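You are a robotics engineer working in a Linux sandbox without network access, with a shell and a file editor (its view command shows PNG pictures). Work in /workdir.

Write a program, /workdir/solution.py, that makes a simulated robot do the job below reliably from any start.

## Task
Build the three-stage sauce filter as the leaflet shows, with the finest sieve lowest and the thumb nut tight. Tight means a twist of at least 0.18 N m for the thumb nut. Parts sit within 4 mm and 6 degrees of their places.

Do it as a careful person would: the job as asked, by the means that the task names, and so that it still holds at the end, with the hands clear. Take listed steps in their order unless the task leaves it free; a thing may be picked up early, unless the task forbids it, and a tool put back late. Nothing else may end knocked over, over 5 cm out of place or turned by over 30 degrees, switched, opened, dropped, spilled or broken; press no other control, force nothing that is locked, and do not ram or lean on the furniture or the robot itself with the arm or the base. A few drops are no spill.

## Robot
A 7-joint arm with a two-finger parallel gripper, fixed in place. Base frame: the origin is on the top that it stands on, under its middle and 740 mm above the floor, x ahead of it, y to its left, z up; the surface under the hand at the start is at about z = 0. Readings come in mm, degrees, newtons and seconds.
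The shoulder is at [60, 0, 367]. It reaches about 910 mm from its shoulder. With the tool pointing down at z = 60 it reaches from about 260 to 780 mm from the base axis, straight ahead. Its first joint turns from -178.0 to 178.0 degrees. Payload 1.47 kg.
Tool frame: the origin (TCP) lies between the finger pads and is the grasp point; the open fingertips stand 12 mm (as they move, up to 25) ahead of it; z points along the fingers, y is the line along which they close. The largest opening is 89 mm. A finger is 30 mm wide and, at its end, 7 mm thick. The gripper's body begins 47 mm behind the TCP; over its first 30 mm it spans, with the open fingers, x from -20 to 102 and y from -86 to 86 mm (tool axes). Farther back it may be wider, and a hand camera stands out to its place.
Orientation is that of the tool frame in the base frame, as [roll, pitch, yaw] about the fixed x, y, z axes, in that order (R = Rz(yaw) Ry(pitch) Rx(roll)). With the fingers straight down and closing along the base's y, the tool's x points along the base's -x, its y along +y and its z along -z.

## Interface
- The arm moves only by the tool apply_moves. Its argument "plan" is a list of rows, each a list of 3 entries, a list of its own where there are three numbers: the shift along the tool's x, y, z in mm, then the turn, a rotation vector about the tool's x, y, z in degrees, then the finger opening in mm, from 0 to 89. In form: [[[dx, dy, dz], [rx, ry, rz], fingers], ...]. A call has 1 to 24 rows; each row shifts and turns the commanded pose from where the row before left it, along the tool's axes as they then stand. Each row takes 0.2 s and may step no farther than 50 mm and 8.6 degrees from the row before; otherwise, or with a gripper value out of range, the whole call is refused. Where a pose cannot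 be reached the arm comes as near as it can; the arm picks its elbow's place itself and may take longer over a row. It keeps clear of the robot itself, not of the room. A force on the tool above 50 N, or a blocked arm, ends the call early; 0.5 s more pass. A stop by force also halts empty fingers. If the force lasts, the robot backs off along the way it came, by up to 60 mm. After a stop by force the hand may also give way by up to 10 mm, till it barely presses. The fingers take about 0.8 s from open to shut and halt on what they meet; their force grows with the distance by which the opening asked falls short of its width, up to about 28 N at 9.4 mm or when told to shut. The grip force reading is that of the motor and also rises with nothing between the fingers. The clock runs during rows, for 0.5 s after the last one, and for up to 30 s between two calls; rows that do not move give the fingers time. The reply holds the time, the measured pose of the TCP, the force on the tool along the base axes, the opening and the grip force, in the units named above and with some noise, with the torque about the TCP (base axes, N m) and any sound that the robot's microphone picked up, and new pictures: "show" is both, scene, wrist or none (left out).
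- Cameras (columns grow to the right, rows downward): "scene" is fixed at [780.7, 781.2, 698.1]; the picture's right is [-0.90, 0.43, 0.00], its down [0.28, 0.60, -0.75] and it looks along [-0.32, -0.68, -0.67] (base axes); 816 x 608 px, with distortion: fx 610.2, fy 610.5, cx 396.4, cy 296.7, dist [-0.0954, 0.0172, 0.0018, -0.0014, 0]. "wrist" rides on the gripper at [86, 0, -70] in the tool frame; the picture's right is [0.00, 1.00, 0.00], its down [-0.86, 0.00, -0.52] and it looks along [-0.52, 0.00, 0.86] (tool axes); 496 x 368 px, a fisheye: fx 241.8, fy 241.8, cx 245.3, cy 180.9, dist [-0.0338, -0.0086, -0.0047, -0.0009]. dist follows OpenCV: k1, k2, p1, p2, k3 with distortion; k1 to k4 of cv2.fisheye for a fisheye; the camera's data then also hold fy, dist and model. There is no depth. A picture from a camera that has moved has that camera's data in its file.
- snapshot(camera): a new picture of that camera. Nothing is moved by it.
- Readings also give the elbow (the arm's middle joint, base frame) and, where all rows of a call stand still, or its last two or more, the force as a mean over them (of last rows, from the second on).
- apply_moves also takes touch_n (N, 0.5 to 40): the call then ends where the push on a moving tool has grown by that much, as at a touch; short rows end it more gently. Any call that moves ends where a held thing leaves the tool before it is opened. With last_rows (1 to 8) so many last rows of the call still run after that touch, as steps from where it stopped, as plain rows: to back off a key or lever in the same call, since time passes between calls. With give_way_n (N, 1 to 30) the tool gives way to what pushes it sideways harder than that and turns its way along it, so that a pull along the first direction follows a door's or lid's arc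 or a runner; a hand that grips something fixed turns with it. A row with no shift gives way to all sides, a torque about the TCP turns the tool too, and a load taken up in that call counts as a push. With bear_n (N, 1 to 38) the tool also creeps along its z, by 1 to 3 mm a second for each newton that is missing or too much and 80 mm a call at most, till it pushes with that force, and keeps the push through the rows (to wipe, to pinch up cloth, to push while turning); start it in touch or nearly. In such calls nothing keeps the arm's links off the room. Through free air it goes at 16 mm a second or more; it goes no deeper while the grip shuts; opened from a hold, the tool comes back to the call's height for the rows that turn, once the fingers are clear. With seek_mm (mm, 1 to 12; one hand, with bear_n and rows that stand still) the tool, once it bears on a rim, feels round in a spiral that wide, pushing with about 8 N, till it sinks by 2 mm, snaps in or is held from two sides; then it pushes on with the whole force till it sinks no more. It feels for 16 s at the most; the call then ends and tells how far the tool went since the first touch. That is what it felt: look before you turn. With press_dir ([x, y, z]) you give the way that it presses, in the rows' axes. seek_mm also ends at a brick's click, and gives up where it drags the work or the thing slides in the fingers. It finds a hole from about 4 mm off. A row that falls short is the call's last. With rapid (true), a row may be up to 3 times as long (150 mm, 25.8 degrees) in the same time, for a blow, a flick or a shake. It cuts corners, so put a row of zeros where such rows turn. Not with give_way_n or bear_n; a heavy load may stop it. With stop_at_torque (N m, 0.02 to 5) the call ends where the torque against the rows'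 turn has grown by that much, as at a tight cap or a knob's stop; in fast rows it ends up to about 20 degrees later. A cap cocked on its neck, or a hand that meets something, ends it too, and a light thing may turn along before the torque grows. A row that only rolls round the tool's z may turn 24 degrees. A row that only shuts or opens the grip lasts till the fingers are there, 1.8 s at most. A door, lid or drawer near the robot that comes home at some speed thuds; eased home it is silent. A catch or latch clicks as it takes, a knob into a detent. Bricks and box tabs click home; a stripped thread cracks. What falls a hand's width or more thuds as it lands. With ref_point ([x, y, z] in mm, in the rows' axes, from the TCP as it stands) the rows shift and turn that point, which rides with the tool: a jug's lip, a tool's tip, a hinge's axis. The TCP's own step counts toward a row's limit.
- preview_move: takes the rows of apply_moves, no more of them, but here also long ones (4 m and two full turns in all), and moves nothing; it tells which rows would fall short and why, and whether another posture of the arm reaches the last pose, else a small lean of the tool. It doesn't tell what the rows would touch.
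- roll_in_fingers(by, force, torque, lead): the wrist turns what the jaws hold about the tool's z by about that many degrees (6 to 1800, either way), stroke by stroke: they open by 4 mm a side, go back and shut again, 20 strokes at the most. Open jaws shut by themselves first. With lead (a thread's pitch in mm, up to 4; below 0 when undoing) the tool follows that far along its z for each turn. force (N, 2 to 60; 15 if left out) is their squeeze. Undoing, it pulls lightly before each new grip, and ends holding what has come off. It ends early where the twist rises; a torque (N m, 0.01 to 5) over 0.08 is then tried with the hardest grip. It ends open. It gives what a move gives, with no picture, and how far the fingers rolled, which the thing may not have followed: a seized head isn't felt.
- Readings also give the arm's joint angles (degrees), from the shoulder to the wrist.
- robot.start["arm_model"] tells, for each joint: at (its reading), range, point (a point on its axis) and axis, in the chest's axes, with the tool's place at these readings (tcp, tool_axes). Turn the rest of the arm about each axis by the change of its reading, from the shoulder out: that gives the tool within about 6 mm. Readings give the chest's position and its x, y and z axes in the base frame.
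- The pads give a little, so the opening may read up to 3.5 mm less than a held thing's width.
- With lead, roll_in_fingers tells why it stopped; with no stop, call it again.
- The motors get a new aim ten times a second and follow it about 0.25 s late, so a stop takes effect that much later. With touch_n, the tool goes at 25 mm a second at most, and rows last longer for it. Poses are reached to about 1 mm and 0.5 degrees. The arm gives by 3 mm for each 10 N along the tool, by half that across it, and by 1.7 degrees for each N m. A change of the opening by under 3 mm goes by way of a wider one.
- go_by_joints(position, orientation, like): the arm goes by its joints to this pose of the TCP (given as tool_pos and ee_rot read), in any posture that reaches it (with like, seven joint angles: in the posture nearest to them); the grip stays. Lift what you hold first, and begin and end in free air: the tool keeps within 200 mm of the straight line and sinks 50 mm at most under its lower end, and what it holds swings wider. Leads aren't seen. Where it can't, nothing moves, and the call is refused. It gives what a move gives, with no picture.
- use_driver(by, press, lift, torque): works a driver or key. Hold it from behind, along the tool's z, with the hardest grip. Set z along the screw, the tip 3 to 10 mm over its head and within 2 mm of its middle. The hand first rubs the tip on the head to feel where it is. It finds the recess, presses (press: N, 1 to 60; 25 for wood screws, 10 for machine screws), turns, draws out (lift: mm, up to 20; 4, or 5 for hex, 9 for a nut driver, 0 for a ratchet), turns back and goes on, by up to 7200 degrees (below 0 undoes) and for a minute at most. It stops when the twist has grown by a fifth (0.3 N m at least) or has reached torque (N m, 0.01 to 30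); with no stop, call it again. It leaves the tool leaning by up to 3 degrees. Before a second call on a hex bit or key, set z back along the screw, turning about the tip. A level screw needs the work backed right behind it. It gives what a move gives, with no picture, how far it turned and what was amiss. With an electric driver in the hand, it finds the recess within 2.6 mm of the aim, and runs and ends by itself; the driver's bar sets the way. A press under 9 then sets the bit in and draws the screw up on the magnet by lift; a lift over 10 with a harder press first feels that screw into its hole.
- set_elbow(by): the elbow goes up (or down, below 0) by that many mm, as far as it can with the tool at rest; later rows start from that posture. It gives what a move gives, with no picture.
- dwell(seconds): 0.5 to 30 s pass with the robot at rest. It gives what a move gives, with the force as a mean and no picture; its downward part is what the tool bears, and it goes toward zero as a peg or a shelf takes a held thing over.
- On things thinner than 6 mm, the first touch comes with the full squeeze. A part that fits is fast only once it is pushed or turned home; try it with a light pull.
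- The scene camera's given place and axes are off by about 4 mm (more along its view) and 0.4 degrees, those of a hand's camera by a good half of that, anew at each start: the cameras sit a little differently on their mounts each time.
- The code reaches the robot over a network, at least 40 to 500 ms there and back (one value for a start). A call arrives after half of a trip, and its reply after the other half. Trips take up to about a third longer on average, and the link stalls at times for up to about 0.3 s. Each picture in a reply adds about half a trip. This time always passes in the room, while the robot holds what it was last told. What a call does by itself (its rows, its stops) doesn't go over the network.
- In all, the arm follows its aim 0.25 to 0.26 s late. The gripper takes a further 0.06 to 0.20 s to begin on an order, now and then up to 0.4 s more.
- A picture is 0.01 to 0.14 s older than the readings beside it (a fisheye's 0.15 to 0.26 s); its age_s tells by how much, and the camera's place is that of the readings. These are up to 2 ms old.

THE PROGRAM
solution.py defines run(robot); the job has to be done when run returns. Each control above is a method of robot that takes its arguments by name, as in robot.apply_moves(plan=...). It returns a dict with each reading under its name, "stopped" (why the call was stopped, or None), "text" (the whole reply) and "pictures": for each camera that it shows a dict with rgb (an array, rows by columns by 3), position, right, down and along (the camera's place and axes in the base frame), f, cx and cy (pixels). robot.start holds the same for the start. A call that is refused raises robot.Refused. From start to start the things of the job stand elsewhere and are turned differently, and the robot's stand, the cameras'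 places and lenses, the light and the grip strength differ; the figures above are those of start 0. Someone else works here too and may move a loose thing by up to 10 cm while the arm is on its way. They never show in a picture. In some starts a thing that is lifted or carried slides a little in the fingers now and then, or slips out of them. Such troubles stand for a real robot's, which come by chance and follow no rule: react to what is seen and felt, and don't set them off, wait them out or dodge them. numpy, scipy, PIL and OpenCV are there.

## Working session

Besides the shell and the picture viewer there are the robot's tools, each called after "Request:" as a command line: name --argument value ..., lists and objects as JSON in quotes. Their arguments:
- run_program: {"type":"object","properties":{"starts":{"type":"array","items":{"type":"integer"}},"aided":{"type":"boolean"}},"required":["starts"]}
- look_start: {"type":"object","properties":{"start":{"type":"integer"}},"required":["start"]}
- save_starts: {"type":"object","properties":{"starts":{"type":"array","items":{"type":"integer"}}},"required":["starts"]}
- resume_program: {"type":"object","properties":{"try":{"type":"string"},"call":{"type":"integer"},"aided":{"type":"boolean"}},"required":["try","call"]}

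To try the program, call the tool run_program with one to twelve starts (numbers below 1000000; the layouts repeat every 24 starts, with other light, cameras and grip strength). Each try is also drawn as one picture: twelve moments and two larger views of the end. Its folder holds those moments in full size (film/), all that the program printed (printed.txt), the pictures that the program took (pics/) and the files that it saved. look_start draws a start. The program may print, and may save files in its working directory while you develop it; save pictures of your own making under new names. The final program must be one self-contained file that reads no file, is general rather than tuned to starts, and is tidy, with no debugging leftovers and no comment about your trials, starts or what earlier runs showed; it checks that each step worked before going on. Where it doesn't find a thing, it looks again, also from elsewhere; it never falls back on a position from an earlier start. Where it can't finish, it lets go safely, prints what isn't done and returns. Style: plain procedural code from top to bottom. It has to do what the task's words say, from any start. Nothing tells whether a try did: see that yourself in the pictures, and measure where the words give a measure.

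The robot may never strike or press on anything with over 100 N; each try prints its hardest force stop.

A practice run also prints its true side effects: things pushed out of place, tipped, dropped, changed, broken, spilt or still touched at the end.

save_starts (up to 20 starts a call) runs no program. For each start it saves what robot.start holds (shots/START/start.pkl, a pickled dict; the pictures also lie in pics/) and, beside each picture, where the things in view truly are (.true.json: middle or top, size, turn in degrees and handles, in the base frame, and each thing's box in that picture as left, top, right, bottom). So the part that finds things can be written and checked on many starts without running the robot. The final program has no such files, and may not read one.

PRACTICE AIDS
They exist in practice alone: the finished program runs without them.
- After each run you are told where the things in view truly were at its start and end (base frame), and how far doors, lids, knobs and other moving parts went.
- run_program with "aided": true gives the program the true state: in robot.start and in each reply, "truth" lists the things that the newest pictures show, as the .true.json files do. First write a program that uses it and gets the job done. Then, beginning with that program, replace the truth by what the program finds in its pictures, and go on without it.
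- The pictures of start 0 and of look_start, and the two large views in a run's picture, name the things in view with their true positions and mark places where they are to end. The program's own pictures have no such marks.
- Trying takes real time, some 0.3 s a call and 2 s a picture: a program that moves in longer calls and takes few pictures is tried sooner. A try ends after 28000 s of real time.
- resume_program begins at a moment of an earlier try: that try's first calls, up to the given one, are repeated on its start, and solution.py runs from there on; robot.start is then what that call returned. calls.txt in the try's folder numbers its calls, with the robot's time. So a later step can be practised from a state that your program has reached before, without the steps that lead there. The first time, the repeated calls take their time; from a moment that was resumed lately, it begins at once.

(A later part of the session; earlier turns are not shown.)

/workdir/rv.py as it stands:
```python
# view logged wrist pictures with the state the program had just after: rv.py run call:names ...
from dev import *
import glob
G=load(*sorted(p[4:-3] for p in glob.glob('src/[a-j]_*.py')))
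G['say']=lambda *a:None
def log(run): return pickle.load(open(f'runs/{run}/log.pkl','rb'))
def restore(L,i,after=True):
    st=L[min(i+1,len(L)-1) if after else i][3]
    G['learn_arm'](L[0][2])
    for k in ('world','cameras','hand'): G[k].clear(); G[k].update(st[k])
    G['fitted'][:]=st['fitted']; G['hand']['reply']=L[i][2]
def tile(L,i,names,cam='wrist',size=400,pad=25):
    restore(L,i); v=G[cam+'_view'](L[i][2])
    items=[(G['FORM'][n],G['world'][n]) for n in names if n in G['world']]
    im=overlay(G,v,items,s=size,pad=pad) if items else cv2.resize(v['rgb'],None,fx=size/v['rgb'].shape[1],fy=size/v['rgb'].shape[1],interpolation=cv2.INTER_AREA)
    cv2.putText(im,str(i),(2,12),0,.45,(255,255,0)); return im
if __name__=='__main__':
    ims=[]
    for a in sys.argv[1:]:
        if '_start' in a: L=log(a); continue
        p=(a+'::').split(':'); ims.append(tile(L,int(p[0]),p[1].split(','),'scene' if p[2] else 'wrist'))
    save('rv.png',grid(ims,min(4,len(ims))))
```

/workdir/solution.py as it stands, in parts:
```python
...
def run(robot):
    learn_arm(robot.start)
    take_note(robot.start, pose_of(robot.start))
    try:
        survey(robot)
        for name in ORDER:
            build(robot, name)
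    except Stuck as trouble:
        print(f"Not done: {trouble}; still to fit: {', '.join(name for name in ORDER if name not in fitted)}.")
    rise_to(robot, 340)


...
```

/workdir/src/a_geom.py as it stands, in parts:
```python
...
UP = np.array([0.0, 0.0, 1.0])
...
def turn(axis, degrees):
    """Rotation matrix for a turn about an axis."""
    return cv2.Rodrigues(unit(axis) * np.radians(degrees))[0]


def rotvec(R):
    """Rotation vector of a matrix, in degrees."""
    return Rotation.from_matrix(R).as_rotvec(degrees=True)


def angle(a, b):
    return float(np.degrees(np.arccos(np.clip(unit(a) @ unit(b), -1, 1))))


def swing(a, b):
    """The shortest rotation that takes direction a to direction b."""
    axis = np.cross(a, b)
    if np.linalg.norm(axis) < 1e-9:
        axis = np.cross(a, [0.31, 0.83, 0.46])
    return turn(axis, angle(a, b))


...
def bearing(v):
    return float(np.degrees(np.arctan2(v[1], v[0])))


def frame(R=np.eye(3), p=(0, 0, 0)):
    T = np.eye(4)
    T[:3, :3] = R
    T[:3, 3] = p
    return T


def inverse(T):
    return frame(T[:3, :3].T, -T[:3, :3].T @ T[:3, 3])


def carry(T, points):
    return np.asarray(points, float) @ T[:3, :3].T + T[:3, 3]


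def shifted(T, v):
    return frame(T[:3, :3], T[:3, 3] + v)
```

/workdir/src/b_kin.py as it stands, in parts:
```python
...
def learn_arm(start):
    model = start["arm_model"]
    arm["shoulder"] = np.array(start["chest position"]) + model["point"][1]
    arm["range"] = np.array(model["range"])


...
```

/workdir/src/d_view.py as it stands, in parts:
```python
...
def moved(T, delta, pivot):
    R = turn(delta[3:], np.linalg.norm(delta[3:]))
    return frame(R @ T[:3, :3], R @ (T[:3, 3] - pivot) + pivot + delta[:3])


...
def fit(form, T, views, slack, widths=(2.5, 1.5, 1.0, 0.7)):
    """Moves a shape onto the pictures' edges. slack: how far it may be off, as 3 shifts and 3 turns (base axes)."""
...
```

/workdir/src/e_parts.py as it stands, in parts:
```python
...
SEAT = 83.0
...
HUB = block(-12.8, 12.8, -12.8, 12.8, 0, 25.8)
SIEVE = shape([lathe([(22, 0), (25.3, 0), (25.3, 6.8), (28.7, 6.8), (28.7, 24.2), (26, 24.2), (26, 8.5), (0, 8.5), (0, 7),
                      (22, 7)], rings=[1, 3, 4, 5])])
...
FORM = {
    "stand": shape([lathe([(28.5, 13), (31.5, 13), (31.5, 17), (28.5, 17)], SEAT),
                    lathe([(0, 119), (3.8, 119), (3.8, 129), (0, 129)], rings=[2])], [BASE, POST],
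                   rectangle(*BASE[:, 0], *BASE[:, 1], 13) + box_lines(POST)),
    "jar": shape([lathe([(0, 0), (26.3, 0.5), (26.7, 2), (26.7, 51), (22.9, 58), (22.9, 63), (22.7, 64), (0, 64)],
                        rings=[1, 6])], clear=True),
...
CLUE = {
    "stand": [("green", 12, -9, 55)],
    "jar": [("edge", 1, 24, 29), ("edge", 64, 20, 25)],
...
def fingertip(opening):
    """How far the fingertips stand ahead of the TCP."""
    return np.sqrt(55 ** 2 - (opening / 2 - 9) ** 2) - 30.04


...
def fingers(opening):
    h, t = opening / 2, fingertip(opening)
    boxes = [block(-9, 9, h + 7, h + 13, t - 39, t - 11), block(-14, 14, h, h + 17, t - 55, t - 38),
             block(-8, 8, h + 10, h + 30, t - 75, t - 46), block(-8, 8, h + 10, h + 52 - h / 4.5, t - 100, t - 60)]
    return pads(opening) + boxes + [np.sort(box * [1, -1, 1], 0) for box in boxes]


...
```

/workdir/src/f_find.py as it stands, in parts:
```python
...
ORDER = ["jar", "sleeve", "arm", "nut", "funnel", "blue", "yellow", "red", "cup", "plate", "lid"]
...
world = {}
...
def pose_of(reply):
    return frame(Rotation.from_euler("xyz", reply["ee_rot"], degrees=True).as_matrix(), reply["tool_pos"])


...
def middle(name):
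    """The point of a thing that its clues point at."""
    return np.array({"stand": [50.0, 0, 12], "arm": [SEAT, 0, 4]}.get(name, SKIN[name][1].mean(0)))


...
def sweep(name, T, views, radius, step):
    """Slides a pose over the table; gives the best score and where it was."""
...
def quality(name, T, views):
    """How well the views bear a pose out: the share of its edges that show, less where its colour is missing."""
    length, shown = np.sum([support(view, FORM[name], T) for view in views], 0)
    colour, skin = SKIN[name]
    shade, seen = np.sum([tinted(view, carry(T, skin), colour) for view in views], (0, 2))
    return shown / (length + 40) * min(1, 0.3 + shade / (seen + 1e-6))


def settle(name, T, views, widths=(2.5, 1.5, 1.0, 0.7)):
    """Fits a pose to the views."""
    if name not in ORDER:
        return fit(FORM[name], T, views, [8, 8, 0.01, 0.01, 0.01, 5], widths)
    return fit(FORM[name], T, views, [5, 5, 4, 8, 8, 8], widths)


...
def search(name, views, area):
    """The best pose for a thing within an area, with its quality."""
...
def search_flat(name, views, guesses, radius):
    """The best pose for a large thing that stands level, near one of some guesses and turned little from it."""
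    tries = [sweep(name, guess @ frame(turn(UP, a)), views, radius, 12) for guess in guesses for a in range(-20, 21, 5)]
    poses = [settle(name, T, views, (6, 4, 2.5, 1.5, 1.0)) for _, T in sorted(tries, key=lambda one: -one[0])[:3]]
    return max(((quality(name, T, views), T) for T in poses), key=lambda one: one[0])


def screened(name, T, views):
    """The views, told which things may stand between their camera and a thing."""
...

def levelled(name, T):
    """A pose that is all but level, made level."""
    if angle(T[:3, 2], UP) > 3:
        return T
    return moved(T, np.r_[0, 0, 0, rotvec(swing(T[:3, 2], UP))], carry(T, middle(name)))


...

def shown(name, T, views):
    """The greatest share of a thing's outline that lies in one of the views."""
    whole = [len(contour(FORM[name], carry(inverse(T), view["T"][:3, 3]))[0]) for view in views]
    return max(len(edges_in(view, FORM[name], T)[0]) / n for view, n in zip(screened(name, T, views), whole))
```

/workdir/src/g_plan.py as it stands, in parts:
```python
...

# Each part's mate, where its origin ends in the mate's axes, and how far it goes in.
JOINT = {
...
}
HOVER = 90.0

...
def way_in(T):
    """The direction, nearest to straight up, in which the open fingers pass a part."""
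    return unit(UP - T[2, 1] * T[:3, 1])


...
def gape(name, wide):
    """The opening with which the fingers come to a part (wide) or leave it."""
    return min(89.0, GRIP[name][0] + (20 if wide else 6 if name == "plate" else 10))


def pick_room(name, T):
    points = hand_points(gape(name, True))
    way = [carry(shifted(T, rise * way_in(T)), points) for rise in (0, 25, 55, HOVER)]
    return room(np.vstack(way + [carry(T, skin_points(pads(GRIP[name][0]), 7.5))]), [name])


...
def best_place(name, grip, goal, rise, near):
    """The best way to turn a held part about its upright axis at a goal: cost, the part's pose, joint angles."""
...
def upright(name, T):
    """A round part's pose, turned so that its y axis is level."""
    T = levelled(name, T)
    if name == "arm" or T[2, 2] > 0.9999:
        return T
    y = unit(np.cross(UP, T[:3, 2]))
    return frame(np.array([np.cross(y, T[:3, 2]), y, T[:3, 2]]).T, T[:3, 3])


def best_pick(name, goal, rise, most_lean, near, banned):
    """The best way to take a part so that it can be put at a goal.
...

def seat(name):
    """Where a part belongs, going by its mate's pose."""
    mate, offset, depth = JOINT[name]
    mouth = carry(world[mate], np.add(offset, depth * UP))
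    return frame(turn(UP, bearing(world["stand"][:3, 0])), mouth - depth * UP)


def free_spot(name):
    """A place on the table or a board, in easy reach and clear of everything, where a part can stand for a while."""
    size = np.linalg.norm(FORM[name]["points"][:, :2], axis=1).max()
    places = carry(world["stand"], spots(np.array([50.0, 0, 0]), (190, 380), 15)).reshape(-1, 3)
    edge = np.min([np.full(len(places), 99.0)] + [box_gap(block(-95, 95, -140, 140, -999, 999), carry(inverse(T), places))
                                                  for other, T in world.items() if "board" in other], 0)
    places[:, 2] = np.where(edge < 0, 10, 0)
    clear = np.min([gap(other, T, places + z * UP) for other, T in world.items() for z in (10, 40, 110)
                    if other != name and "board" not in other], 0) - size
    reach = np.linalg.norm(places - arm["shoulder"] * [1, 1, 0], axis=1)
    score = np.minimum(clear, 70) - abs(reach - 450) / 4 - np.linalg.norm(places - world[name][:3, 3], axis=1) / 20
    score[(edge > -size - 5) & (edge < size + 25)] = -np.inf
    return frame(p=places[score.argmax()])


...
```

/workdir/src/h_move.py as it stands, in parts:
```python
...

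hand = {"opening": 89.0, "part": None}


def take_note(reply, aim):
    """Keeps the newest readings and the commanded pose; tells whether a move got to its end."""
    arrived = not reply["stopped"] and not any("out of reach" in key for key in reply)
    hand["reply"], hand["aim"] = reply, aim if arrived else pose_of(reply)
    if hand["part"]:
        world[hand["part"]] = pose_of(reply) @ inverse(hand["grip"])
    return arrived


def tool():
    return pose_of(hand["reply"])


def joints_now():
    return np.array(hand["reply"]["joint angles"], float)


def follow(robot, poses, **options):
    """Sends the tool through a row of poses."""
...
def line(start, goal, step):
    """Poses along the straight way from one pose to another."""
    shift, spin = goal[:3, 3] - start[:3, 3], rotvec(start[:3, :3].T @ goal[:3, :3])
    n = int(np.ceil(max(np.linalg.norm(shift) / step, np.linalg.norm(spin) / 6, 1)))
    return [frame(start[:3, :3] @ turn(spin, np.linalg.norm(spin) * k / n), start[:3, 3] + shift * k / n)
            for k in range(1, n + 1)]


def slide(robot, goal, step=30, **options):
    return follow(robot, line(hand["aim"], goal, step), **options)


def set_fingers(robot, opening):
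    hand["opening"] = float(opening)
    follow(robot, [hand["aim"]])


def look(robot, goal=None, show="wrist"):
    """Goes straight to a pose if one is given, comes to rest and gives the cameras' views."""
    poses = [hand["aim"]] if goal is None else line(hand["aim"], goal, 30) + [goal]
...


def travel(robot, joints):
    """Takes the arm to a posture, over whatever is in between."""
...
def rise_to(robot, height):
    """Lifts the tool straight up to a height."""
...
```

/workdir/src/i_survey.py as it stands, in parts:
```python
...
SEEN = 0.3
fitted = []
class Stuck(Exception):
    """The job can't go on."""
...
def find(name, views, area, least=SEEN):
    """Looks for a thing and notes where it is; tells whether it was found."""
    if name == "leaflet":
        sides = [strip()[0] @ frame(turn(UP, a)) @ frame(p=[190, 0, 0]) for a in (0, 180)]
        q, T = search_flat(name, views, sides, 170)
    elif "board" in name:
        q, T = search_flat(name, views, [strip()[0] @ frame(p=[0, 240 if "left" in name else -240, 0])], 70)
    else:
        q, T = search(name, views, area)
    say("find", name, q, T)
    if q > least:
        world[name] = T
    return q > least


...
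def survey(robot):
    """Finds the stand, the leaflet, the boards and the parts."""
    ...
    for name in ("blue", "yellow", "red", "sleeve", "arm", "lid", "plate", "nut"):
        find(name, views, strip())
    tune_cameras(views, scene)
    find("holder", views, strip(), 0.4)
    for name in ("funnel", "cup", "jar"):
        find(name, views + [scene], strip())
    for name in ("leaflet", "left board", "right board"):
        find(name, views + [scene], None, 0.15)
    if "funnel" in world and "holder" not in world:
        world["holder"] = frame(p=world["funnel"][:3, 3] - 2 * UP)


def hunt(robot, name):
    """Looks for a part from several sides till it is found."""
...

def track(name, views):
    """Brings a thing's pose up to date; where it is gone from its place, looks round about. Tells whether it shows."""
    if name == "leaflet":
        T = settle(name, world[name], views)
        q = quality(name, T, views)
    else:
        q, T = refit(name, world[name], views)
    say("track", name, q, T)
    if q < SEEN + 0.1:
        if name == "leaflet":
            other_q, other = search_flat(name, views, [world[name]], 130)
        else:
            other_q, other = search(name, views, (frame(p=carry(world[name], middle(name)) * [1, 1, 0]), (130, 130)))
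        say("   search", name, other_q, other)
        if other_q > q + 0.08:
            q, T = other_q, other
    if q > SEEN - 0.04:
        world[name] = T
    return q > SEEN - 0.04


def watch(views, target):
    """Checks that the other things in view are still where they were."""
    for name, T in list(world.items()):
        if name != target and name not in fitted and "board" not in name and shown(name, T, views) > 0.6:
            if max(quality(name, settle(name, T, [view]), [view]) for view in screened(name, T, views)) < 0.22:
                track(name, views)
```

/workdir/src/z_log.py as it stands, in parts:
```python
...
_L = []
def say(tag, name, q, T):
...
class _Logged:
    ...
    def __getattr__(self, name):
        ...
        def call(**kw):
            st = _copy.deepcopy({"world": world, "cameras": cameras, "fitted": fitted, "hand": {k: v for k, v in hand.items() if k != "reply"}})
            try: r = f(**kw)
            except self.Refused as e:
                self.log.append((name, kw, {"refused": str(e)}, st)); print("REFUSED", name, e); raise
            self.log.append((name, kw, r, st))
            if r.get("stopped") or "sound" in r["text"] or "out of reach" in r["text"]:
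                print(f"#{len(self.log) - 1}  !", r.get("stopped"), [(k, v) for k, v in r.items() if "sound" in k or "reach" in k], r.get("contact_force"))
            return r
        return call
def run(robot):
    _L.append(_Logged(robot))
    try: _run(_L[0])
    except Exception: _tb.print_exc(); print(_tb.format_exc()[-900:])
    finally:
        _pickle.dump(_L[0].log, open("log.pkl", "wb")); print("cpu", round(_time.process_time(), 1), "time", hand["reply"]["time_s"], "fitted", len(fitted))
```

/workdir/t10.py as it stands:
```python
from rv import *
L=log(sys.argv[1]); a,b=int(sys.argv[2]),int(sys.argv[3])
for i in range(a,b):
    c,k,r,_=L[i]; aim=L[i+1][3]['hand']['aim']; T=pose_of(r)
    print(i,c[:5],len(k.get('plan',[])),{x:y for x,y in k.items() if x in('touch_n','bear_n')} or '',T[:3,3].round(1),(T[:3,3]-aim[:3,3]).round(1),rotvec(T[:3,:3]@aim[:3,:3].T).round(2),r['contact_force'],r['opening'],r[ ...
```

```bash
cd /workdir; python - <<'E'
p='src/e_parts.py'; s=open(p).read()
s=s.replace('(28.7, 6.8), (28.7, 24.2), (26, 24.2), (26, 8.5)','(28.7, 6.8), (28.5, 23.9), (26, 24.2), (26, 8.5)')
s=s.replace('("green", 12, -9, 55)','("green", 13, -9, 55)')
open(p,'w').write(s)

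p='src/f_find.py'; s=open(p).read()
a=s.index('def levelled'); b=s.index('def shown')
s=s[:a]+'''def flat_on(name, T, floor, eye):
    """A pose made level and slid along the line of sight till it stands at a height."""
    centre = carry(T, middle(name))
    T = moved(T, np.r_[0, 0, 0, rotvec(swing(T[:3, 2], UP * np.sign(T[2, 2])))], centre)
    sight = centre - eye
    return shifted(T, sight * (floor - carry(T, FORM[name]["points"])[:, 2].min()) / sight[2])


def refit(name, T, views):
    """Fits a loose thing's pose closely, with its quality. It stands flat unless the views speak against that."""
    views = screened(name, T, views)
    free = settle(name, T, views, (4, 2.5, 1.5, 1.0, 0.7))
    poses = [(0.0, free)]
    if name in ORDER and abs(free[2, 2]) > 0.75:
        for floor in (0, 10, 12) if name == "funnel" else (0, 10):
            flat = flat_on(name, free, floor, views[0]["T"][:3, 3])
            flat = fit(FORM[name], flat, views, [4, 4, 0.01, 0.01, 0.01, 5], (2.5, 1.5, 1.0, 0.7))
            poses.append((0.15 if name == "nut" else 0.05, flat))
    _, q, T = max(((bonus + q, q, T) for bonus, T in poses for q in [quality(name, T, views)]), key=lambda one: one[0])
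    return q, T


'''+s[b:]
s=s.replace('return fit(FORM[name], T, views, [5, 5, 4, 8, 8, 8], widths)','return fit(FORM[name], T, views, [5, 5, 4, 3, 3, 10] if name == "nut" else [5, 5, 4, 8, 8, 8], widths)')
open(p,'w').write(s)

p='src/g_plan.py'; s=open(p).read()
a=s.index('# Each part\'s mate'); b=s.index('HOVER = 90')
s=s[:a]+'''# Each part's mate, where it ends along the mate's x axis, its height in the end, and how far it goes in.
JOINT = {
    "jar": ("stand", SEAT, 13, 4), "sleeve": ("stand", 0, 13, 116), "arm": ("stand", 0, 95, 34), "nut": ("arm", 0, 121, 8),
    "funnel": ("arm", SEAT, 68, 34), "blue": ("funnel", 0, 112.5, 7), "yellow": ("blue", 0, 130.3, 7),
    "red": ("yellow", 0, 148.1, 7), "cup": ("red", 0, 165.7, 7), "plate": ("cup", 0, 174, 35), "lid": ("cup", 0, 201.5, 7),
}

# Each part's width in the fingers, the height of the fingertips on it, how much higher they go when the hand leans,
# and how far the hand may lean as it fits the part.
GRIP = {
    "jar": (54, 20, 4, 60), "sleeve": (26.4, 52, 0, 60), "arm": (26, 9.5, 8, 40), "nut": (33, 6, 12, 0),
    "funnel": (58, 37, 12, 40), "blue": (58, 9.5, 8, 40), "yellow": (58, 9.5, 8, 40), "red": (58, 9.5, 8, 40),
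    "cup": (58, 16, 4, 60), "plate": (13, 13, 0, 10), "lid": (20, 12.5, 14, 30),
}
'''+s[b:]
s=s.replace('''    T = levelled(name, T)
''','')
a=s.index('def seat(name)'); b=s.index('def free_spot')
s=s[:a]+'''def seat(name):
    """Where a part belongs, going by its mate's pose."""
    mate, offset, height, depth = JOINT[name]
    mouth = carry(world[mate], [offset, 0, height + depth - world[mate][2, 3]])
    return frame(turn(UP, bearing(world["stand"][:3, 0])), [mouth[0], mouth[1], height])


'''+s[b:]
open(p,'w').write(s)

p='src/h_move.py'; s=open(p).read()
s=s.replace('''hand = {"opening": 89.0, "part": None}
''','''hand = {"opening": 89.0, "part": None}


class Slipped(Exception):
    """The part has left the fingers."""
''')
s=s.replace('''    if hand["part"]:
        world[hand["part"]] = pose_of(reply) @ inverse(hand["grip"])
    return arrived
''','''    name = hand["part"]
    if name:
        world[name] = pose_of(reply) @ inverse(hand["grip"])
        if "left the tool" in (reply["stopped"] or "") or reply["opening"] < GRIP[name][0] - 7:
            hand["part"] = None
            raise Slipped
    return arrived
''')
s+='''

def press(robot, force, **options):
    """Pushes straight down with a force."""
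    follow(robot, [hand["aim"]] * 2, bear_n=force, press_dir=(-hand["aim"][2, :3]).tolist(), **options)
    hand["aim"] = tool()
'''
open(p,'w').write(s)

p='src/i_survey.py'; s=open(p).read()
s=s.replace('''        q, T = search(name, views, area)
    say("find"''','''        q, T = search(name, views, area)
    say("find"''')
s=s.replace('''    if "funnel" in world and "holder" not in world:''','''    for name in ORDER:
        if name in world:
            world[name] = refit(name, world[name], views)[1]
    if "funnel" in world and "holder" not in world:''')
a=s.index('def track'); b=s.index('def watch')
s=s[:a]+'''def track(name, views, reach=130):
    """Brings a thing's pose up to date; where it is gone from its place, looks round about. Tells whether it shows."""
    q, T = refit(name, world[name], views)
    say("track", name, q, T)
    if q < SEEN + 0.1:
        if name == "leaflet":
            other_q, other = search_flat(name, views, [world[name]], reach)
        else:
            other_q, other = search(name, views, (frame(p=carry(world[name], middle(name)) * [1, 1, 0]), (reach, reach)))
        say("   search", name, other_q, other)
        if other_q > q + 0.08:
            q, T = refit(name, other, views)
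    if q > SEEN - 0.04:
        shift = T @ inverse(world[name])
        for other in [name] + (fitted if name == "stand" else []):
            world[other] = shift @ world[other]
    return q > SEEN - 0.04


'''+s[b:]
open(p,'w').write(s)
E
cat > src/j_work.py <<'E'


# ---------------------------------------------------------------- taking and placing

def distance(name, a, b):
    """How far apart two poses of a part are: at its grip (mm) and in its axis (degrees)."""
    point, k = GRIP[name][1] * UP, 0 if name == "arm" else 2
    return np.linalg.norm(carry(a, point) - carry(b, point)), angle(a[:3, k], b[:3, k])


def let_go(robot, rise):
    """Opens the fingers and draws the hand back."""
    name, hand["part"] = hand["part"], None
    set_fingers(robot, gape(name, False))
    slide(robot, shifted(hand["aim"], rise * way_in(hand["aim"])))


def pick(robot, name, plan, banned):
    """Takes a part as planned, if it is where the plan has it, and lifts it."""
    _, planned, grip, joints = plan
    world[name] = planned
    travel(robot, joints)
    hand["opening"] = gape(name, True)
    views = look(robot, show="both")
    if not track(name, views[:1]) and not track(name, views):
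        hunt(robot, name)
        return False
    watch(views, name)
    apart, turned = distance(name, planned, world[name])
    T = world[name] @ grip
    if apart > 25 or turned > 8 or pick_room(name, T) < 1:
        return False
    close = look(robot, shifted(T, 40 * way_in(T)))
    q, pose = refit(name, world[name], close)
    say("close", name, q, pose)
    if q < SEEN or distance(name, pose, world[name])[0] > 8:
        slide(robot, shifted(T, HOVER * way_in(T)))
        return False
    pose = world[name] = refit(name, pose, close + views[:1])[1]
    T = pose @ grip
    if not follow(robot, line(hand["aim"], shifted(T, 35 * way_in(T)), 5) + line(shifted(T, 35 * way_in(T)), T, 4), touch_n=4):
        say("blocked", name, 0, tool())
        banned.append(T)
        slide(robot, shifted(T, HOVER * way_in(T)))
        return False
    set_fingers(robot, 0)
    held = inverse(tool()) @ pose
    held[1, 3] -= carry(held, GRIP[name][1] * UP)[1]
    hand["part"], hand["grip"] = name, inverse(held)
    say("shut", name, hand["reply"]["opening"], held)
    if abs(hand["reply"]["opening"] - GRIP[name][0] + 0.5) > 3:
        banned.append(T)
        let_go(robot, HOVER)
        return False
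    follow(robot, line(hand["aim"], shifted(T, 10 * UP), 5) + line(shifted(T, 10 * UP), shifted(T, HOVER * UP), 20))
    return True


def measure_grip(view):
    """Finds how the part sits in the fingers; it may have slid in them."""
    name, held = hand["part"], inverse(hand["grip"])
    views = [dict(view, T=inverse(view["tool"]) @ view["T"])]
    down = -view["tool"][2, :3] * [1, 0, 1]
    T = fit(FORM[name], held, views, [2, 0.5, 0.4, 0.3, 0.7, 0.3], (2.5, 1.5, 1.0, 0.7))
    poses = [(quality(name, T, views) + 0.06, T)]
    for slid in (0, 3, 6, 9, 12, 15) if poses[0][0] < 0.75 else ():
        for tilt in (0,) if name == "nut" else (-10, 0, 10):
            guess = moved(held, np.r_[slid * down, 0, tilt, 0], fingertip(GRIP[name][0]) * UP)
            T = fit(FORM[name], guess, views, [3, 0.5, 2, 0.5, 1.5 if name == "nut" else 5, 0.5], (4, 2.5, 1.5, 1.0, 0.7))
            poses.append((quality(name, T, views), T))
    q, T = max(poses, key=lambda one: one[0])
    say("grip", name, q, inverse(held) @ T)
    hand["grip"] = inverse(T)
    world[name] = view["tool"] @ T


def locate(name, T, views):
    """Fits a level thing of known height to the views, from a pose that may be some millimetres off."""
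    views = screened(name, T, views)
    guesses = [T, sweep(name, T, views, 21, 3)[1]]
    poses = [fit(FORM[name], guess, views, [3, 3, 0.01, 0.01, 0.01, 3], (4, 2.5, 1.5, 1.0, 0.7)) for guess in guesses]
    return max(((quality(name, T, views), T) for T in poses), key=lambda one: one[0])


def measure_mate(name, views):
    """Finds the part's mate anew; tells whether it shows."""
    mate = JOINT[name][0]
    q, T = locate(mate, world[mate], views)
    say("mate", mate, q, T)
    if q > 0.2:
        world[mate] = T
    return q > 0.2


def over(goal, turned, height):
    """The tool's pose that has the held part at a height over its goal."""
    return shifted(frame(turned, goal[:3, 3]) @ hand["grip"], height * UP)


def still_to_go(name):
    return world[name][2, 3] - JOINT[name][2]


def push_home(robot, name, turned, views):
    """Lowers the held part into its mate; tells whether it got all the way."""
    depth, end = JOINT[name][3], 7 if name == "nut" else 1.8
    for _ in range(3):
        if name == "arm":
            turned = seat(name)[:3, :3]
        views = look(robot, over(seat(name), turned, depth + 8)) + views[:1]
        measure_grip(views[0])
        measure_mate(name, views)
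        if name == "arm":
            turned = seat(name)[:3, :3]
        top = over(seat(name), turned, depth + 3) @ inverse(tool()) @ hand["aim"]
        follow(robot, line(hand["aim"], top, 2.5) + line(top, shifted(top, -(depth + 5) * UP), 1.5 if depth < 10 else 3),
               touch_n=3)
        say("pushed", name, still_to_go(name), inverse(seat(name)) @ world[name])
        before = np.inf
        while end < still_to_go(name) < before - 1:
            before = still_to_go(name)
            press(robot, 8, seek_mm=4)
            say("sought", name, still_to_go(name), inverse(seat(name)) @ world[name])
        if still_to_go(name) <= end:
            return True
        slide(robot, shifted(hand["aim"], (depth + 8 - still_to_go(name)) * UP), 10)
        views = []
    return False


def tighten(robot):
    """Screws the nut down."""
    hand["part"] = None
    for _ in range(3):
        reply = robot.roll_in_fingers(by=1800, force=15, torque=0.26, lead=1.0)
        take_note(reply, pose_of(reply))
        print({k: v for k, v in reply.items() if k in ("time_s", "tool_pos", "ee_rot", "opening", "fingers rolled", "strokes", "stopped", "heard")})
        if "torque asked" in (reply["stopped"] or ""):
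            break
    hand["part"] = "nut"
    hand["grip"] = inverse(seat("nut")) @ tool()


def in_place(robot, name):
    """Looks whether a part sits in its place, and notes where it is."""
    hand["opening"] = 89.0
    views = screened(name, seat(name), look(robot))
    q, level = locate(name, seat(name), views)
    T = fit(FORM[name], level, views, [3, 3, 3, 3, 3, 3], (4, 2.5, 1.5, 1.0, 0.7))
    say("level", name, q, inverse(seat(name)) @ level)
    say("check", name, quality(name, T, views), inverse(seat(name)) @ T)
    world[name] = level
    return True


def fit_part(robot, name):
    """Takes the held part to its place and fits it."""
    _, T, joints = best_place(name, hand["grip"], seat(name), JOINT[name][3] + 25, joints_now())
    if joints is None or not travel(robot, joints):
        return False
    views = look(robot)
    measure_grip(views[0])
    measure_mate(name, views)
    if not push_home(robot, name, T[:3, :3], views):
        return False
    if name == "nut":
        tighten(robot)
    let_go(robot, 70)
    return in_place(robot, name)


def put_aside(robot, name):
    """Stands the held part upright on a free spot."""
    goal = free_spot(name)
    _, T, joints = best_place(name, hand["grip"], goal, 40, joints_now())
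    if joints is None or not travel(robot, joints):
        return False
    measure_grip(look(robot)[0])
    slide(robot, over(goal, T[:3, :3], 14))
    slide(robot, over(goal, T[:3, :3], -14), 1.5, touch_n=2)
    let_go(robot, 70)
    return True


def recover(robot, name):
    """Finds a part that has fallen from the fingers."""
    print(f"The {name} slipped out; looking for it.")
    world[name] = shifted(world[name], -world[name][2, 3] * UP)
    hand["opening"] = 89.0
    rise_to(robot, 200)
    if not track(name, look(robot, show="both"), 160):
        hunt(robot, name)


def build(robot, name):
    """Gets one part into its place."""
    banned = []
    for _ in range(8):
        if name not in world:
            hunt(robot, name)
        plan = best_pick(name, seat(name), JOINT[name][3] + 25, GRIP[name][3], joints_now(), banned)
        aside = best_pick(name, free_spot(name), 40, 60, joints_now(), banned) if plan[0] > 12 else plan
        direct = plan[0] <= aside[0] + 6
        say("plan" if direct else "aside", name, plan[0] if direct else aside[0], aside[1])
        if not np.isfinite(aside[0] if not direct else plan[0]):
            raise Stuck(f"there is no way to take the {name}")
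        try:
            if not pick(robot, name, plan if direct else aside, banned):
                continue
            if direct and fit_part(robot, name):
                fitted.append(name)
                return
            if hand["part"] and not put_aside(robot, name):
                break
        except Slipped:
            recover(robot, name)
    raise Stuck(f"the {name} could not be fitted")


def run(robot):
    learn_arm(robot.start)
    take_note(robot.start, pose_of(robot.start))
    try:
        survey(robot)
        for name in ORDER:
            build(robot, name)
    except Stuck as trouble:
        print(f"Not done: {trouble}; still to fit: {', '.join(name for name in ORDER if name not in fitted)}.")
    rise_to(robot, 340)
E
python - <<'E'
p='/workdir/src/z_log.py'; s=open(p).read()
s=s.replace('''print(f"#{len(self.log) - 1}  !", r.get("stopped"), [(k, v) for k, v in r.items() if "sound" in k or "reach" in k], r.get("contact_force"))''',
'''print(f"#{len(self.log) - 1}  !", str(r.get("stopped")).split(";")[0].replace("the force on the tool changed by as much as was asked", "touch"), [(k, v) for k, v in r.items() if "heard" in k or "reach" in k], r.get("contact_force"))''').replace('"sound" in r["text"]','"heard" in r')
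s=s.replace('''def run(robot):
    _L.append(_Logged(robot))
''','''import io as _io, builtins as _b
_out = _io.StringIO()
def print(*a): _b.print(*a, file=_out)
def run(robot):
    _L.append(_Logged(robot))
''')
s=s.replace('''print("cpu", round(_time.process_time(), 1), "time", hand["reply"]["time_s"], "fitted", len(fitted))''','''open("out.txt", "w").write(_out.getvalue())
        _b.print("cpu", round(_time.process_time(), 1), "fitted", len(fitted), "|".join(l for l in _out.getvalue().splitlines() if l[:1] not in "#{")[-500:])''')
s=s.replace('_tb.print_exc(); print(_tb.format_exc()[-900:])','print(_tb.format_exc()[-900:])')
open(p,'w').write(s)
E
./mk.sh
```

```text
(no output)
```

Request:
run_program --starts '[0,12,17,18]' --aided true

```text
start 0: the program ran to its end; ended at 130 s after 37 calls; force stops 0; side effects: none; picture: runs/011_start0/film.png
truly, at the start (base frame, mm): sieve stand middle [501.0, 168.0, 65.0], turned -134.0 degrees; catch jar middle [685.0, 431.0, 42.0], turned -136.0 degrees; long sleeve middle [484.0, 361.0, 41.0], turned -40.0 degrees; ring arm middle [717.0, 325.0, 23.0], turned 134.0 degrees; steel funnel middle [556.0, 306.0, 38.0], turned -136.0 degrees; fine blue sieve middle [272.0, 2.0, 23.0], turned -44.0 degrees; medium yellow sieve middle [375.0, 67.0, 23.0], turned 87.0 degrees; coarse red sieve middle [255.0, 144.0, 13.0], turned -54.0 degrees; feed cup middle [336.0, -162.0, 22.0], turned -62.0 degrees; splash plate middle [262.0, -108.0, 26.0], turned -107.0 degrees; feed cup lid middle [474.0, 12.0, 20.0], turned 65.0 degrees; thumb nut middle [588.0, 230.0, 22.0], turned -20.0 degrees; funnel board middle [655.0, 326.0, 23.0], turned -136.0 degrees; sieve board middle [311.0, -7.0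, 5.0], turned -135.0 degrees
truly, at the end (base frame, mm): sieve stand middle [500.0, 174.0, 65.0], turned -121.0 degrees; catch jar middle [473.0, 190.0, 45.0], turned -97.0 degrees; long sleeve middle [484.0, 361.0, 41.0], turned -40.0 degrees; ring arm middle [717.0, 326.0, 23.0], turned 134.0 degrees; steel funnel middle [556.0, 306.0, 38.0], turned -136.0 degrees; fine blue sieve middle [272.0, 2.0, 23.0], turned -44.0 degrees; medium yellow sieve middle [375.0, 67.0, 23.0], turned 87.0 degrees; coarse red sieve middle [255.0, 144.0, 13.0], turned -54.0 degrees; feed cup middle [336.0, -162.0, 22.0], turned -62.0 degrees; splash plate middle [262.0, -108.0, 26.0], turned -107.0 degrees; feed cup lid middle [474.0, 12.0, 20.0], turned 65.0 degrees; thumb nut middle [588.0, 230.0, 22.0], turned -20.0 degrees; sieve board middle [311.0, -7.0, 5.0], turned -135.0 degrees; filter leaflet middle [708.0, -20.0, 133.0], turned -133.0 degrees
cpu 59.2 fitted 1 Not done: there is no way to take the sleeve; still to fit: sleeve, arm, nut, funnel, blue, yellow, red, cup, plate, lid.

start 12: the program ran to its end; ended at 689 s after 200 calls; force stops 0; side effects: none; picture: runs/011_start12/film.png
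truly, at the start (base frame, mm): sieve stand middle [510.0, 142.0, 65.0], turned -119.0 degrees; catch jar middle [679.0, 439.0, 42.0], turned -135.0 degrees; long sleeve middle [615.0, 375.0, 51.0], turned -135.0 degrees; ring arm middle [712.0, 333.0, 23.0], turned 135.0 degrees; steel funnel middle [551.0, 311.0, 38.0], turned -135.0 degrees; fine blue sieve middle [205.0, -37.0, 23.0], turned -141.0 degrees; medium yellow sieve middle [349.0, 81.0, 23.0], turned -141.0 degrees; coarse red sieve middle [286.0, 0.0, 23.0], turned -42.0 degrees; feed cup middle [273.0, -154.0, 32.0], turned 122.0 degrees; splash plate middle [318.0, -81.0, 26.0], turned 71.0 degrees; feed cup lid middle [420.0, -28.0, 24.0], turned -136.0 degrees; thumb nut middle [701.0, 223.0, 12.0], turned 37.0 degrees
truly, at the end (base frame, mm): sieve stand middle [510.0, 128.0, 65.0], turned -118.0 degrees; catch jar middle [483.0, 141.0, 45.0], turned -143.0 degrees; long sleeve middle [556.0, 103.0, 54.0], turned 167.0 degrees; ring arm middle [511.0, 128.0, 108.0], turned -118.0 degrees; steel funnel middle [483.0, 143.0, 95.0], turned -97.0 degrees; fine blue sieve middle [483.0, 143.0, 126.0], turned -120.0 degrees; medium yellow sieve middle [483.0, 143.0, 144.0], turned -165.0 degrees; coarse red sieve middle [484.0, 142.0, 162.0], turned -24.0 degrees; feed cup middle [483.0, 143.0, 189.0], turned 167.0 degrees; feed cup lid middle [483.0, 142.0, 217.0], turned -109.0 degrees; thumb nut middle [556.0, 104.0, 132.0], turned -15.0 degrees; filter leaflet middle [666.0, -36.0, 133.0], turned -132.0 degrees; sieve board middle [312.0, -20.0, 5.0], turned -141.0 degrees; funnel board middle [657.0, 332.0, 23.0], turned -133.0 degrees
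cpu 102.7 fitted 11 The jar slipped out; looking for it.|The funnel slipped out; looking for it.

start 17: the program ran to its end; ended at 1093 s after 238 calls; force stops 0; side effects: none; picture: runs/011_start17/film.png
truly, at the start (base frame, mm): sieve stand middle [476.0, -130.0, 65.0], turned -42.0 degrees; catch jar middle [198.0, 42.0, 42.0], turned -45.0 degrees; long sleeve middle [373.0, 32.0, 51.0], turned 90.0 degrees; ring arm middle [325.0, 134.0, 23.0], turned -165.0 degrees; steel funnel middle [325.0, -85.0, 38.0], turned -45.0 degrees; fine blue sieve middle [670.0, -430.0, 23.0], turned -45.0 degrees; medium yellow sieve middle [530.0, -255.0, 23.0], turned -29.0 degrees; coarse red sieve middle [570.0, -396.0, 21.0], turned -6.0 degrees; feed cup middle [788.0, -308.0, 27.0], turned 69.0 degrees; splash plate middle [680.0, -286.0, 26.0], turned -60.0 degrees; feed cup lid middle [633.0, -164.0, 20.0], turned -126.0 degrees; thumb nut middle [439.0, -8.0, 22.0], turned 84.0 degrees; filter leaflet middle [640.0, 77.0, 133.0], turned -43.0 degrees; funnel board middle [304.0, 14.0, 23.0], turned -45.0 degrees
truly, at the end (base frame, mm): sieve stand middle [471.0, -129.0, 65.0], turned -45.0 degrees; catch jar middle [396.0, -306.0, 32.0], turned -101.0 degrees; long sleeve middle [373.0, 32.0, 51.0], turned 90.0 degrees; ring arm middle [325.0, 134.0, 23.0], turned -165.0 degrees; steel funnel middle [325.0, -85.0, 38.0], turned -45.0 degrees; fine blue sieve middle [670.0, -430.0, 23.0], turned -45.0 degrees; medium yellow sieve middle [530.0, -255.0, 23.0], turned -29.0 degrees; coarse red sieve middle [570.0, -396.0, 21.0], turned -6.0 degrees; feed cup middle [788.0, -308.0, 27.0], turned 69.0 degrees; splash plate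 middle [680.0, -286.0, 26.0], turned -60.0 degrees; feed cup lid middle [633.0, -164.0, 20.0], turned -126.0 degrees; thumb nut middle [439.0, -8.0, 22.0], turned 84.0 degrees; sieve board middle [643.0, -325.0, 5.0], turned -45.0 degrees
cpu 82.4 fitted 0 Not done: the jar could not be fitted; still to fit: jar, sleeve, arm, nut, funnel, blue, yellow, red, cup, plate, lid.

start 18: the program ran to its end; ended at 536 s after 134 calls; force stops 0; side effects: none; picture: runs/011_start18/film.png
truly, at the start (base frame, mm): sieve stand middle [454.0, 125.0, 65.0], turned -139.0 degrees; catch jar middle [665.0, 392.0, 42.0], turned -137.0 degrees; long sleeve middle [567.0, 84.0, 41.0], turned -43.0 degrees; ring arm middle [762.0, 295.0, 23.0], turned -32.0 degrees; steel funnel middle [533.0, 269.0, 38.0], turned -137.0 degrees; fine blue sieve middle [171.0, -69.0, 23.0], turned -135.0 degrees; medium yellow sieve middle [356.0, 43.0, 23.0], turned -85.0 degrees; coarse red sieve middle [259.0, -10.0, 23.0], turned 153.0 degrees; feed cup middle [233.0, -218.0, 28.0], turned 114.0 degrees; splash plate middle [284.0, -116.0, 26.0], turned -70.0 degrees; feed cup lid middle [400.0, -47.0, 24.0], turned -114.0 degrees; thumb nut middle [597.0, 132.0, 22.0], turned -30.0 degrees; filter leaflet middle [655.0, -87.0, 133.0], turned -134.0 degrees; sieve board middle [276.0, -42.0, 5.0], turned -135.0 degrees; funnel board middle [633.0, 287.0, 23.0], turned -137.0 degrees
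truly, at the end (base frame, mm): sieve stand middle [460.0, 116.0, 65.0], turned -148.0 degrees; catch jar middle [446.0, 141.0, 45.0], turned -131.0 degrees; long sleeve middle [488.0, 72.0, 54.0], turned -69.0 degrees; ring arm middle [461.0, 115.0, 108.0], turned -149.0 degrees; steel funnel middle [444.0, 140.0, 95.0], turned -144.0 degrees; fine blue sieve middle [443.0, 139.0, 126.0], turned -127.0 degrees; medium yellow sieve middle [443.0, 139.0, 144.0], turned -28.0 degrees; coarse red sieve middle [442.0, 138.0, 162.0], turned 171.0 degrees; feed cup middle [233.0, -218.0, 28.0], turned 114.0 degrees; splash plate middle [284.0, -116.0, 26.0], turned -70.0 degrees; feed cup lid middle [400.0, -47.0, 24.0], turned -114.0 degrees; thumb nut middle [488.0, 71.0, 132.0], turned -100.0 degrees; filter leaflet middle [655.0, -87.0, 133.0], turned -134.0 degrees; funnel board middle [633.0, 287.0, 23.0], turned -137.0 degrees; sieve board middle [276.0, -42.0, 5.0], turned -135.0 degrees
cpu 89.8 fitted 8 Not done: there is no way to take the cup; still to fit: cup, plate, lid.
```

```bash
cd /workdir; cat > o.sh <<'E'
#!/bin/bash
# o.sh RUN from to : compact log
sed -n "/$2/,/${3:-NOTHING}/p" /workdir/runs/$1/out.txt | sed 's/ yaw -\?0\.[0-9]$//; s/ tilt 0\.[0-3]@-\?[0-9]*//; s/ \[\] / /; s/stopped in row/row/; s/, /,/g' | cut -c1-${4:-170}
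E
chmod +x o.sh; ./o.sh 011_start0 "plan jar" | head -40; ./o.sh 011_start12 "plan jar" "plan funnel"
```

```text
#11 t23 plan jar 1.15 [687.0,431.2,9.5]
#13 t57 track jar 0.48 [686.5,431.7,9.5]
#14 t59 close jar 0.43 [685.7,431.4,9.5]
#16 t63 shut jar 53.60 [-7.3,0.0,42.1] tilt 160.0@-0 yaw 15.8
#20 t69 grip jar 0.60 [-0.8,-0.2,0.8] tilt 0.6@-163
#20 t69 mate stand 0.24 [538.1,133.3,-12.3] yaw 136.6
#21 t71 grip jar 0.60 [1.5,0.4,0.9]
#21 t71 mate stand 0.27 [537.7,135.0,-12.3] yaw 137.3
#22  ! row 7: touch [0.2,-0.3,-0.5]
#22 t73 pushed jar 5.99 [-0.9,-0.4,6.0] yaw -121.6
#23 t91 sought jar 1.39 [-4.6,-1.8,1.4] tilt 0.5@113 yaw -117.2
#26 t95 level jar 0.44 [-4.1,-1.6,0.0]
#26 t95 check jar 0.58 [-3.7,-2.7,2.6] tilt 1.2@125
#26 t95 plan sleeve 9.81 [533.7,204.8,4.2] tilt 82.1@-44 yaw -43.9
#29 t103 track sleeve 0.03 [536.8,206.8,8.3] tilt 86.2@-47 yaw -43.1
#29 t103    search sleeve 0.19 [412.9,90.5,18.3] tilt 89.1@-45 yaw 44.6
#29 t103 track sleeve 0.04 [531.4,211.6,5.1] tilt 91.7@-46 yaw 130.8
#29 t103    search sleeve 0.10 [613.2,101.2,10.2] tilt 69.3@-0
#36 t116 find sleeve 0.26 [105.2,-47.9,-0.4] tilt 76.0@88 yaw -1.8
#36 t116 plan sleeve inf 
Not done: there is no way to take the sleeve; still to fit: sleeve,arm,nut,funnel,blue,yellow,red,cup,plate,lid.
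#9 t15 plan jar 1.21 [679.0,438.7,9.5]
#11 t48 track jar 0.51 [679.3,439.1,9.5]
#12 t50 close jar 0.44 [678.8,438.8,9.5]
#14 t55 shut jar 53.40 [-7.7,0.0,41.4] tilt 159.9@-0 yaw 15.7
#15  ! row 6: the held thing left the tool [0.1,-0.1,-0.7]
The jar slipped out; looking for it.
#17 t60 track jar 0.44 [672.5,430.9,9.5]
#17 t60 plan jar 0.81 [672.5,430.9,9.5]
#19 t63 track jar 0.46 [672.3,430.9,9.5]
#20 t65 close jar 0.43 [672.0,430.7,9.5] yaw 1.0
#22 t70 shut jar 53.90 [-3.3,-0.0,42.9] tilt 170.0@1 yaw 30.3
#26 t77 grip jar 0.59 [0.2,-0.0,0.9]
#26 t77 mate stand 0.28 [555.1,115.6,-12.0] yaw 151.4
#27 t78 grip jar 0.62 [0.1,0.1,0.6]
#27 t78 mate stand 0.26 [554.9,115.6,-12.0] yaw 151.3
#28  ! row 7: touch [-0.3,0.8,-0.3]
#28 t81 pushed jar 5.15 [-0.9,0.2,5.2] yaw -166.3
#29 t99 sought jar 0.91 [0.2,-1.2,0.9] tilt 0.8@30 yaw -162.5
#32 t103 level jar 0.45 [0.4,-1.3,0.0]
#32 t103 check jar 0.55 [0.1,-1.7,2.5]
#32 t103 plan sleeve 0.63 [615.5,374.8,10.0]
#35 t109 track sleeve 0.66 [614.8,375.3,10.0]
#36 t111 close sleeve 0.61 [615.0,374.7,10.0]
#38 t116 shut sleeve 26.80 [0.1,-0.1,76.2] tilt 179.9@90 yaw 30.1
#41 t123 grip sleeve 0.85 [-0.1,0.0,-0.0]
#41 t123 mate stand 0.39 [551.0,119.0,-12.0] yaw 152.0
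#42 t124 grip sleeve 0.82 [0.2,0.2,0.0]
#42 t124 mate stand 0.47 [550.7,118.8,-12.0] yaw 151.8
#43  ! row 8: touch [0.8,-0.8,0.9]
#43 t126 pushed sleeve 107.49 [-1.3,1.4,107.5] yaw 149.5
#44 t136 sought sleeve 27.39 [-4.1,-0.7,27.4] tilt 0.5@-175 yaw 149.4
#45 t154 sought sleeve -0.61 [-5.5,6.2,-0.6] tilt 0.6@95 yaw 147.9
#48 t159 level sleeve 0.50 [-5.4,6.7,0.0]
#48 t159 check sleeve 0.50 [-5.6,6.5,1.0]
#48 t159 plan arm 0.87 [675.4,295.7,10.0] yaw 45.3
#51 t164 track arm 0.75 [675.3,296.7,10.0] yaw 45.0
#52 t166 close arm 0.75 [674.8,296.5,10.0] yaw 45.0
#54 t171 shut arm 26.20 [0.3,0.0,33.9] tilt 179.9@-135 yaw -90.0
#57 t177 grip arm 0.71 [0.2,1.2,-5.9]
#57 t177 mate stand 0.38 [548.0,109.9,-12.0] yaw 148.6
#58 t178 grip arm 0.78 [0.0,0.0,0.0]
#58 t178 mate stand 0.39 [548.0,109.6,-12.0] yaw 148.6
#59  ! row 6: touch [-0.2,-0.1,-0.7]
#59 t181 pushed arm 31.87 [-1.0,0.1,31.9]
#60  ! row 2: it sank and bears again,or is held from two sides [-0.1,-0.1,0.2]
#60 t186 sought arm -0.94 [-3.9,-2.8,-0.9] tilt 0.4@139
#63 t190 level arm 0.56 [-4.3,-3.8,0.0]
#63 t190 check arm 0.62 [-3.9,-3.9,-0.0] tilt 1.2@18
#63 t190 plan nut 1.46 [701.3,222.3,-0.0]
#65 t194 track nut 0.47 [700.0,222.8,-0.0]
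#66 t196 close nut 0.46 [700.1,222.9,-0.0]
#67  ! row 11: touch [-0.8,0.1,0.6]
#67 t200 blocked nut 0.00 [700.8,222.6,32.3] tilt 179.9@-165 yaw 59.9
#68 t201 plan nut 1.44 [700.1,222.9,-0.0]
#70 t204 track nut 0.45 [699.9,223.2,-0.0]
#71 t206 close nut 0.47 [700.1,223.4,-0.0]
#72  ! row 11: touch [-1.0,0.6,-0.3]
#72 t209 blocked nut 0.00 [700.4,223.9,32.2] tilt 179.9@164 yaw 74.3
#73 t211 plan nut 1.45 [700.0,223.3,-0.0]
#75 t214 track nut 0.46 [700.4,222.9,-0.0]
#76 t216 close nut 0.46 [700.1,223.1,-0.0] yaw -1.2
#78 t220 shut nut 33.60 [-0.8,-0.0,34.7] tilt 179.9@45 yaw 89.9
#81 t225 grip nut 0.37 [-0.1,-2.6,-0.1] tilt 0.9@-89
#81 t225 mate arm 0.52 [554.0,110.7,95.0] yaw 147.8
#82 t226 grip nut 0.26 [0.0,-0.3,-0.2] tilt 0.4@-90
#82 t226 mate arm 0.49 [554.0,110.8,95.0] yaw 148.0
#83  ! row 5: touch [-0.1,-0.8,0.0]
#83 t229 pushed nut 7.82 [0.5,0.4,7.8] yaw -179.9
#84 t246 sought nut 6.64 [-5.7,5.9,6.6] tilt 0.4@-14 yaw -179.6
{'stopped': None,'time_s': 312.9,'tool_pos': [557.6,103.7,161.2],'ee_rot': [-178.7,-0.6,178.2],'opening': 49.8,'fingers rolled': 1140.0,'strokes': 7}
{'stopped': None,'time_s': 375.0,'tool_pos': [556.0,103.6,160.8],'ee_rot': [-179.9,-0.7,178.6],'opening': 49.7,'fingers rolled': 900.0,'strokes': 6}
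#87  ! the twist at the wrist rose to the torque asked for [0.1,-0.7,-0.6]
{'stopped': 'the twist at the wrist rose to the torque asked for','time_s': 399.4,'tool_pos': [556.7,102.7,160.1],'ee_rot': [179.0,-0.4,-94.3],'opening': 48.4,'fingers ro
#90 t403 level nut 0.43 [-6.0,4.7,-0.0]
#90 t403 check nut 0.50 [-6.1,4.6,-1.8] tilt 3.6@-48
#90 t403 plan funnel 2.91 [551.9,311.6,10.0]
```

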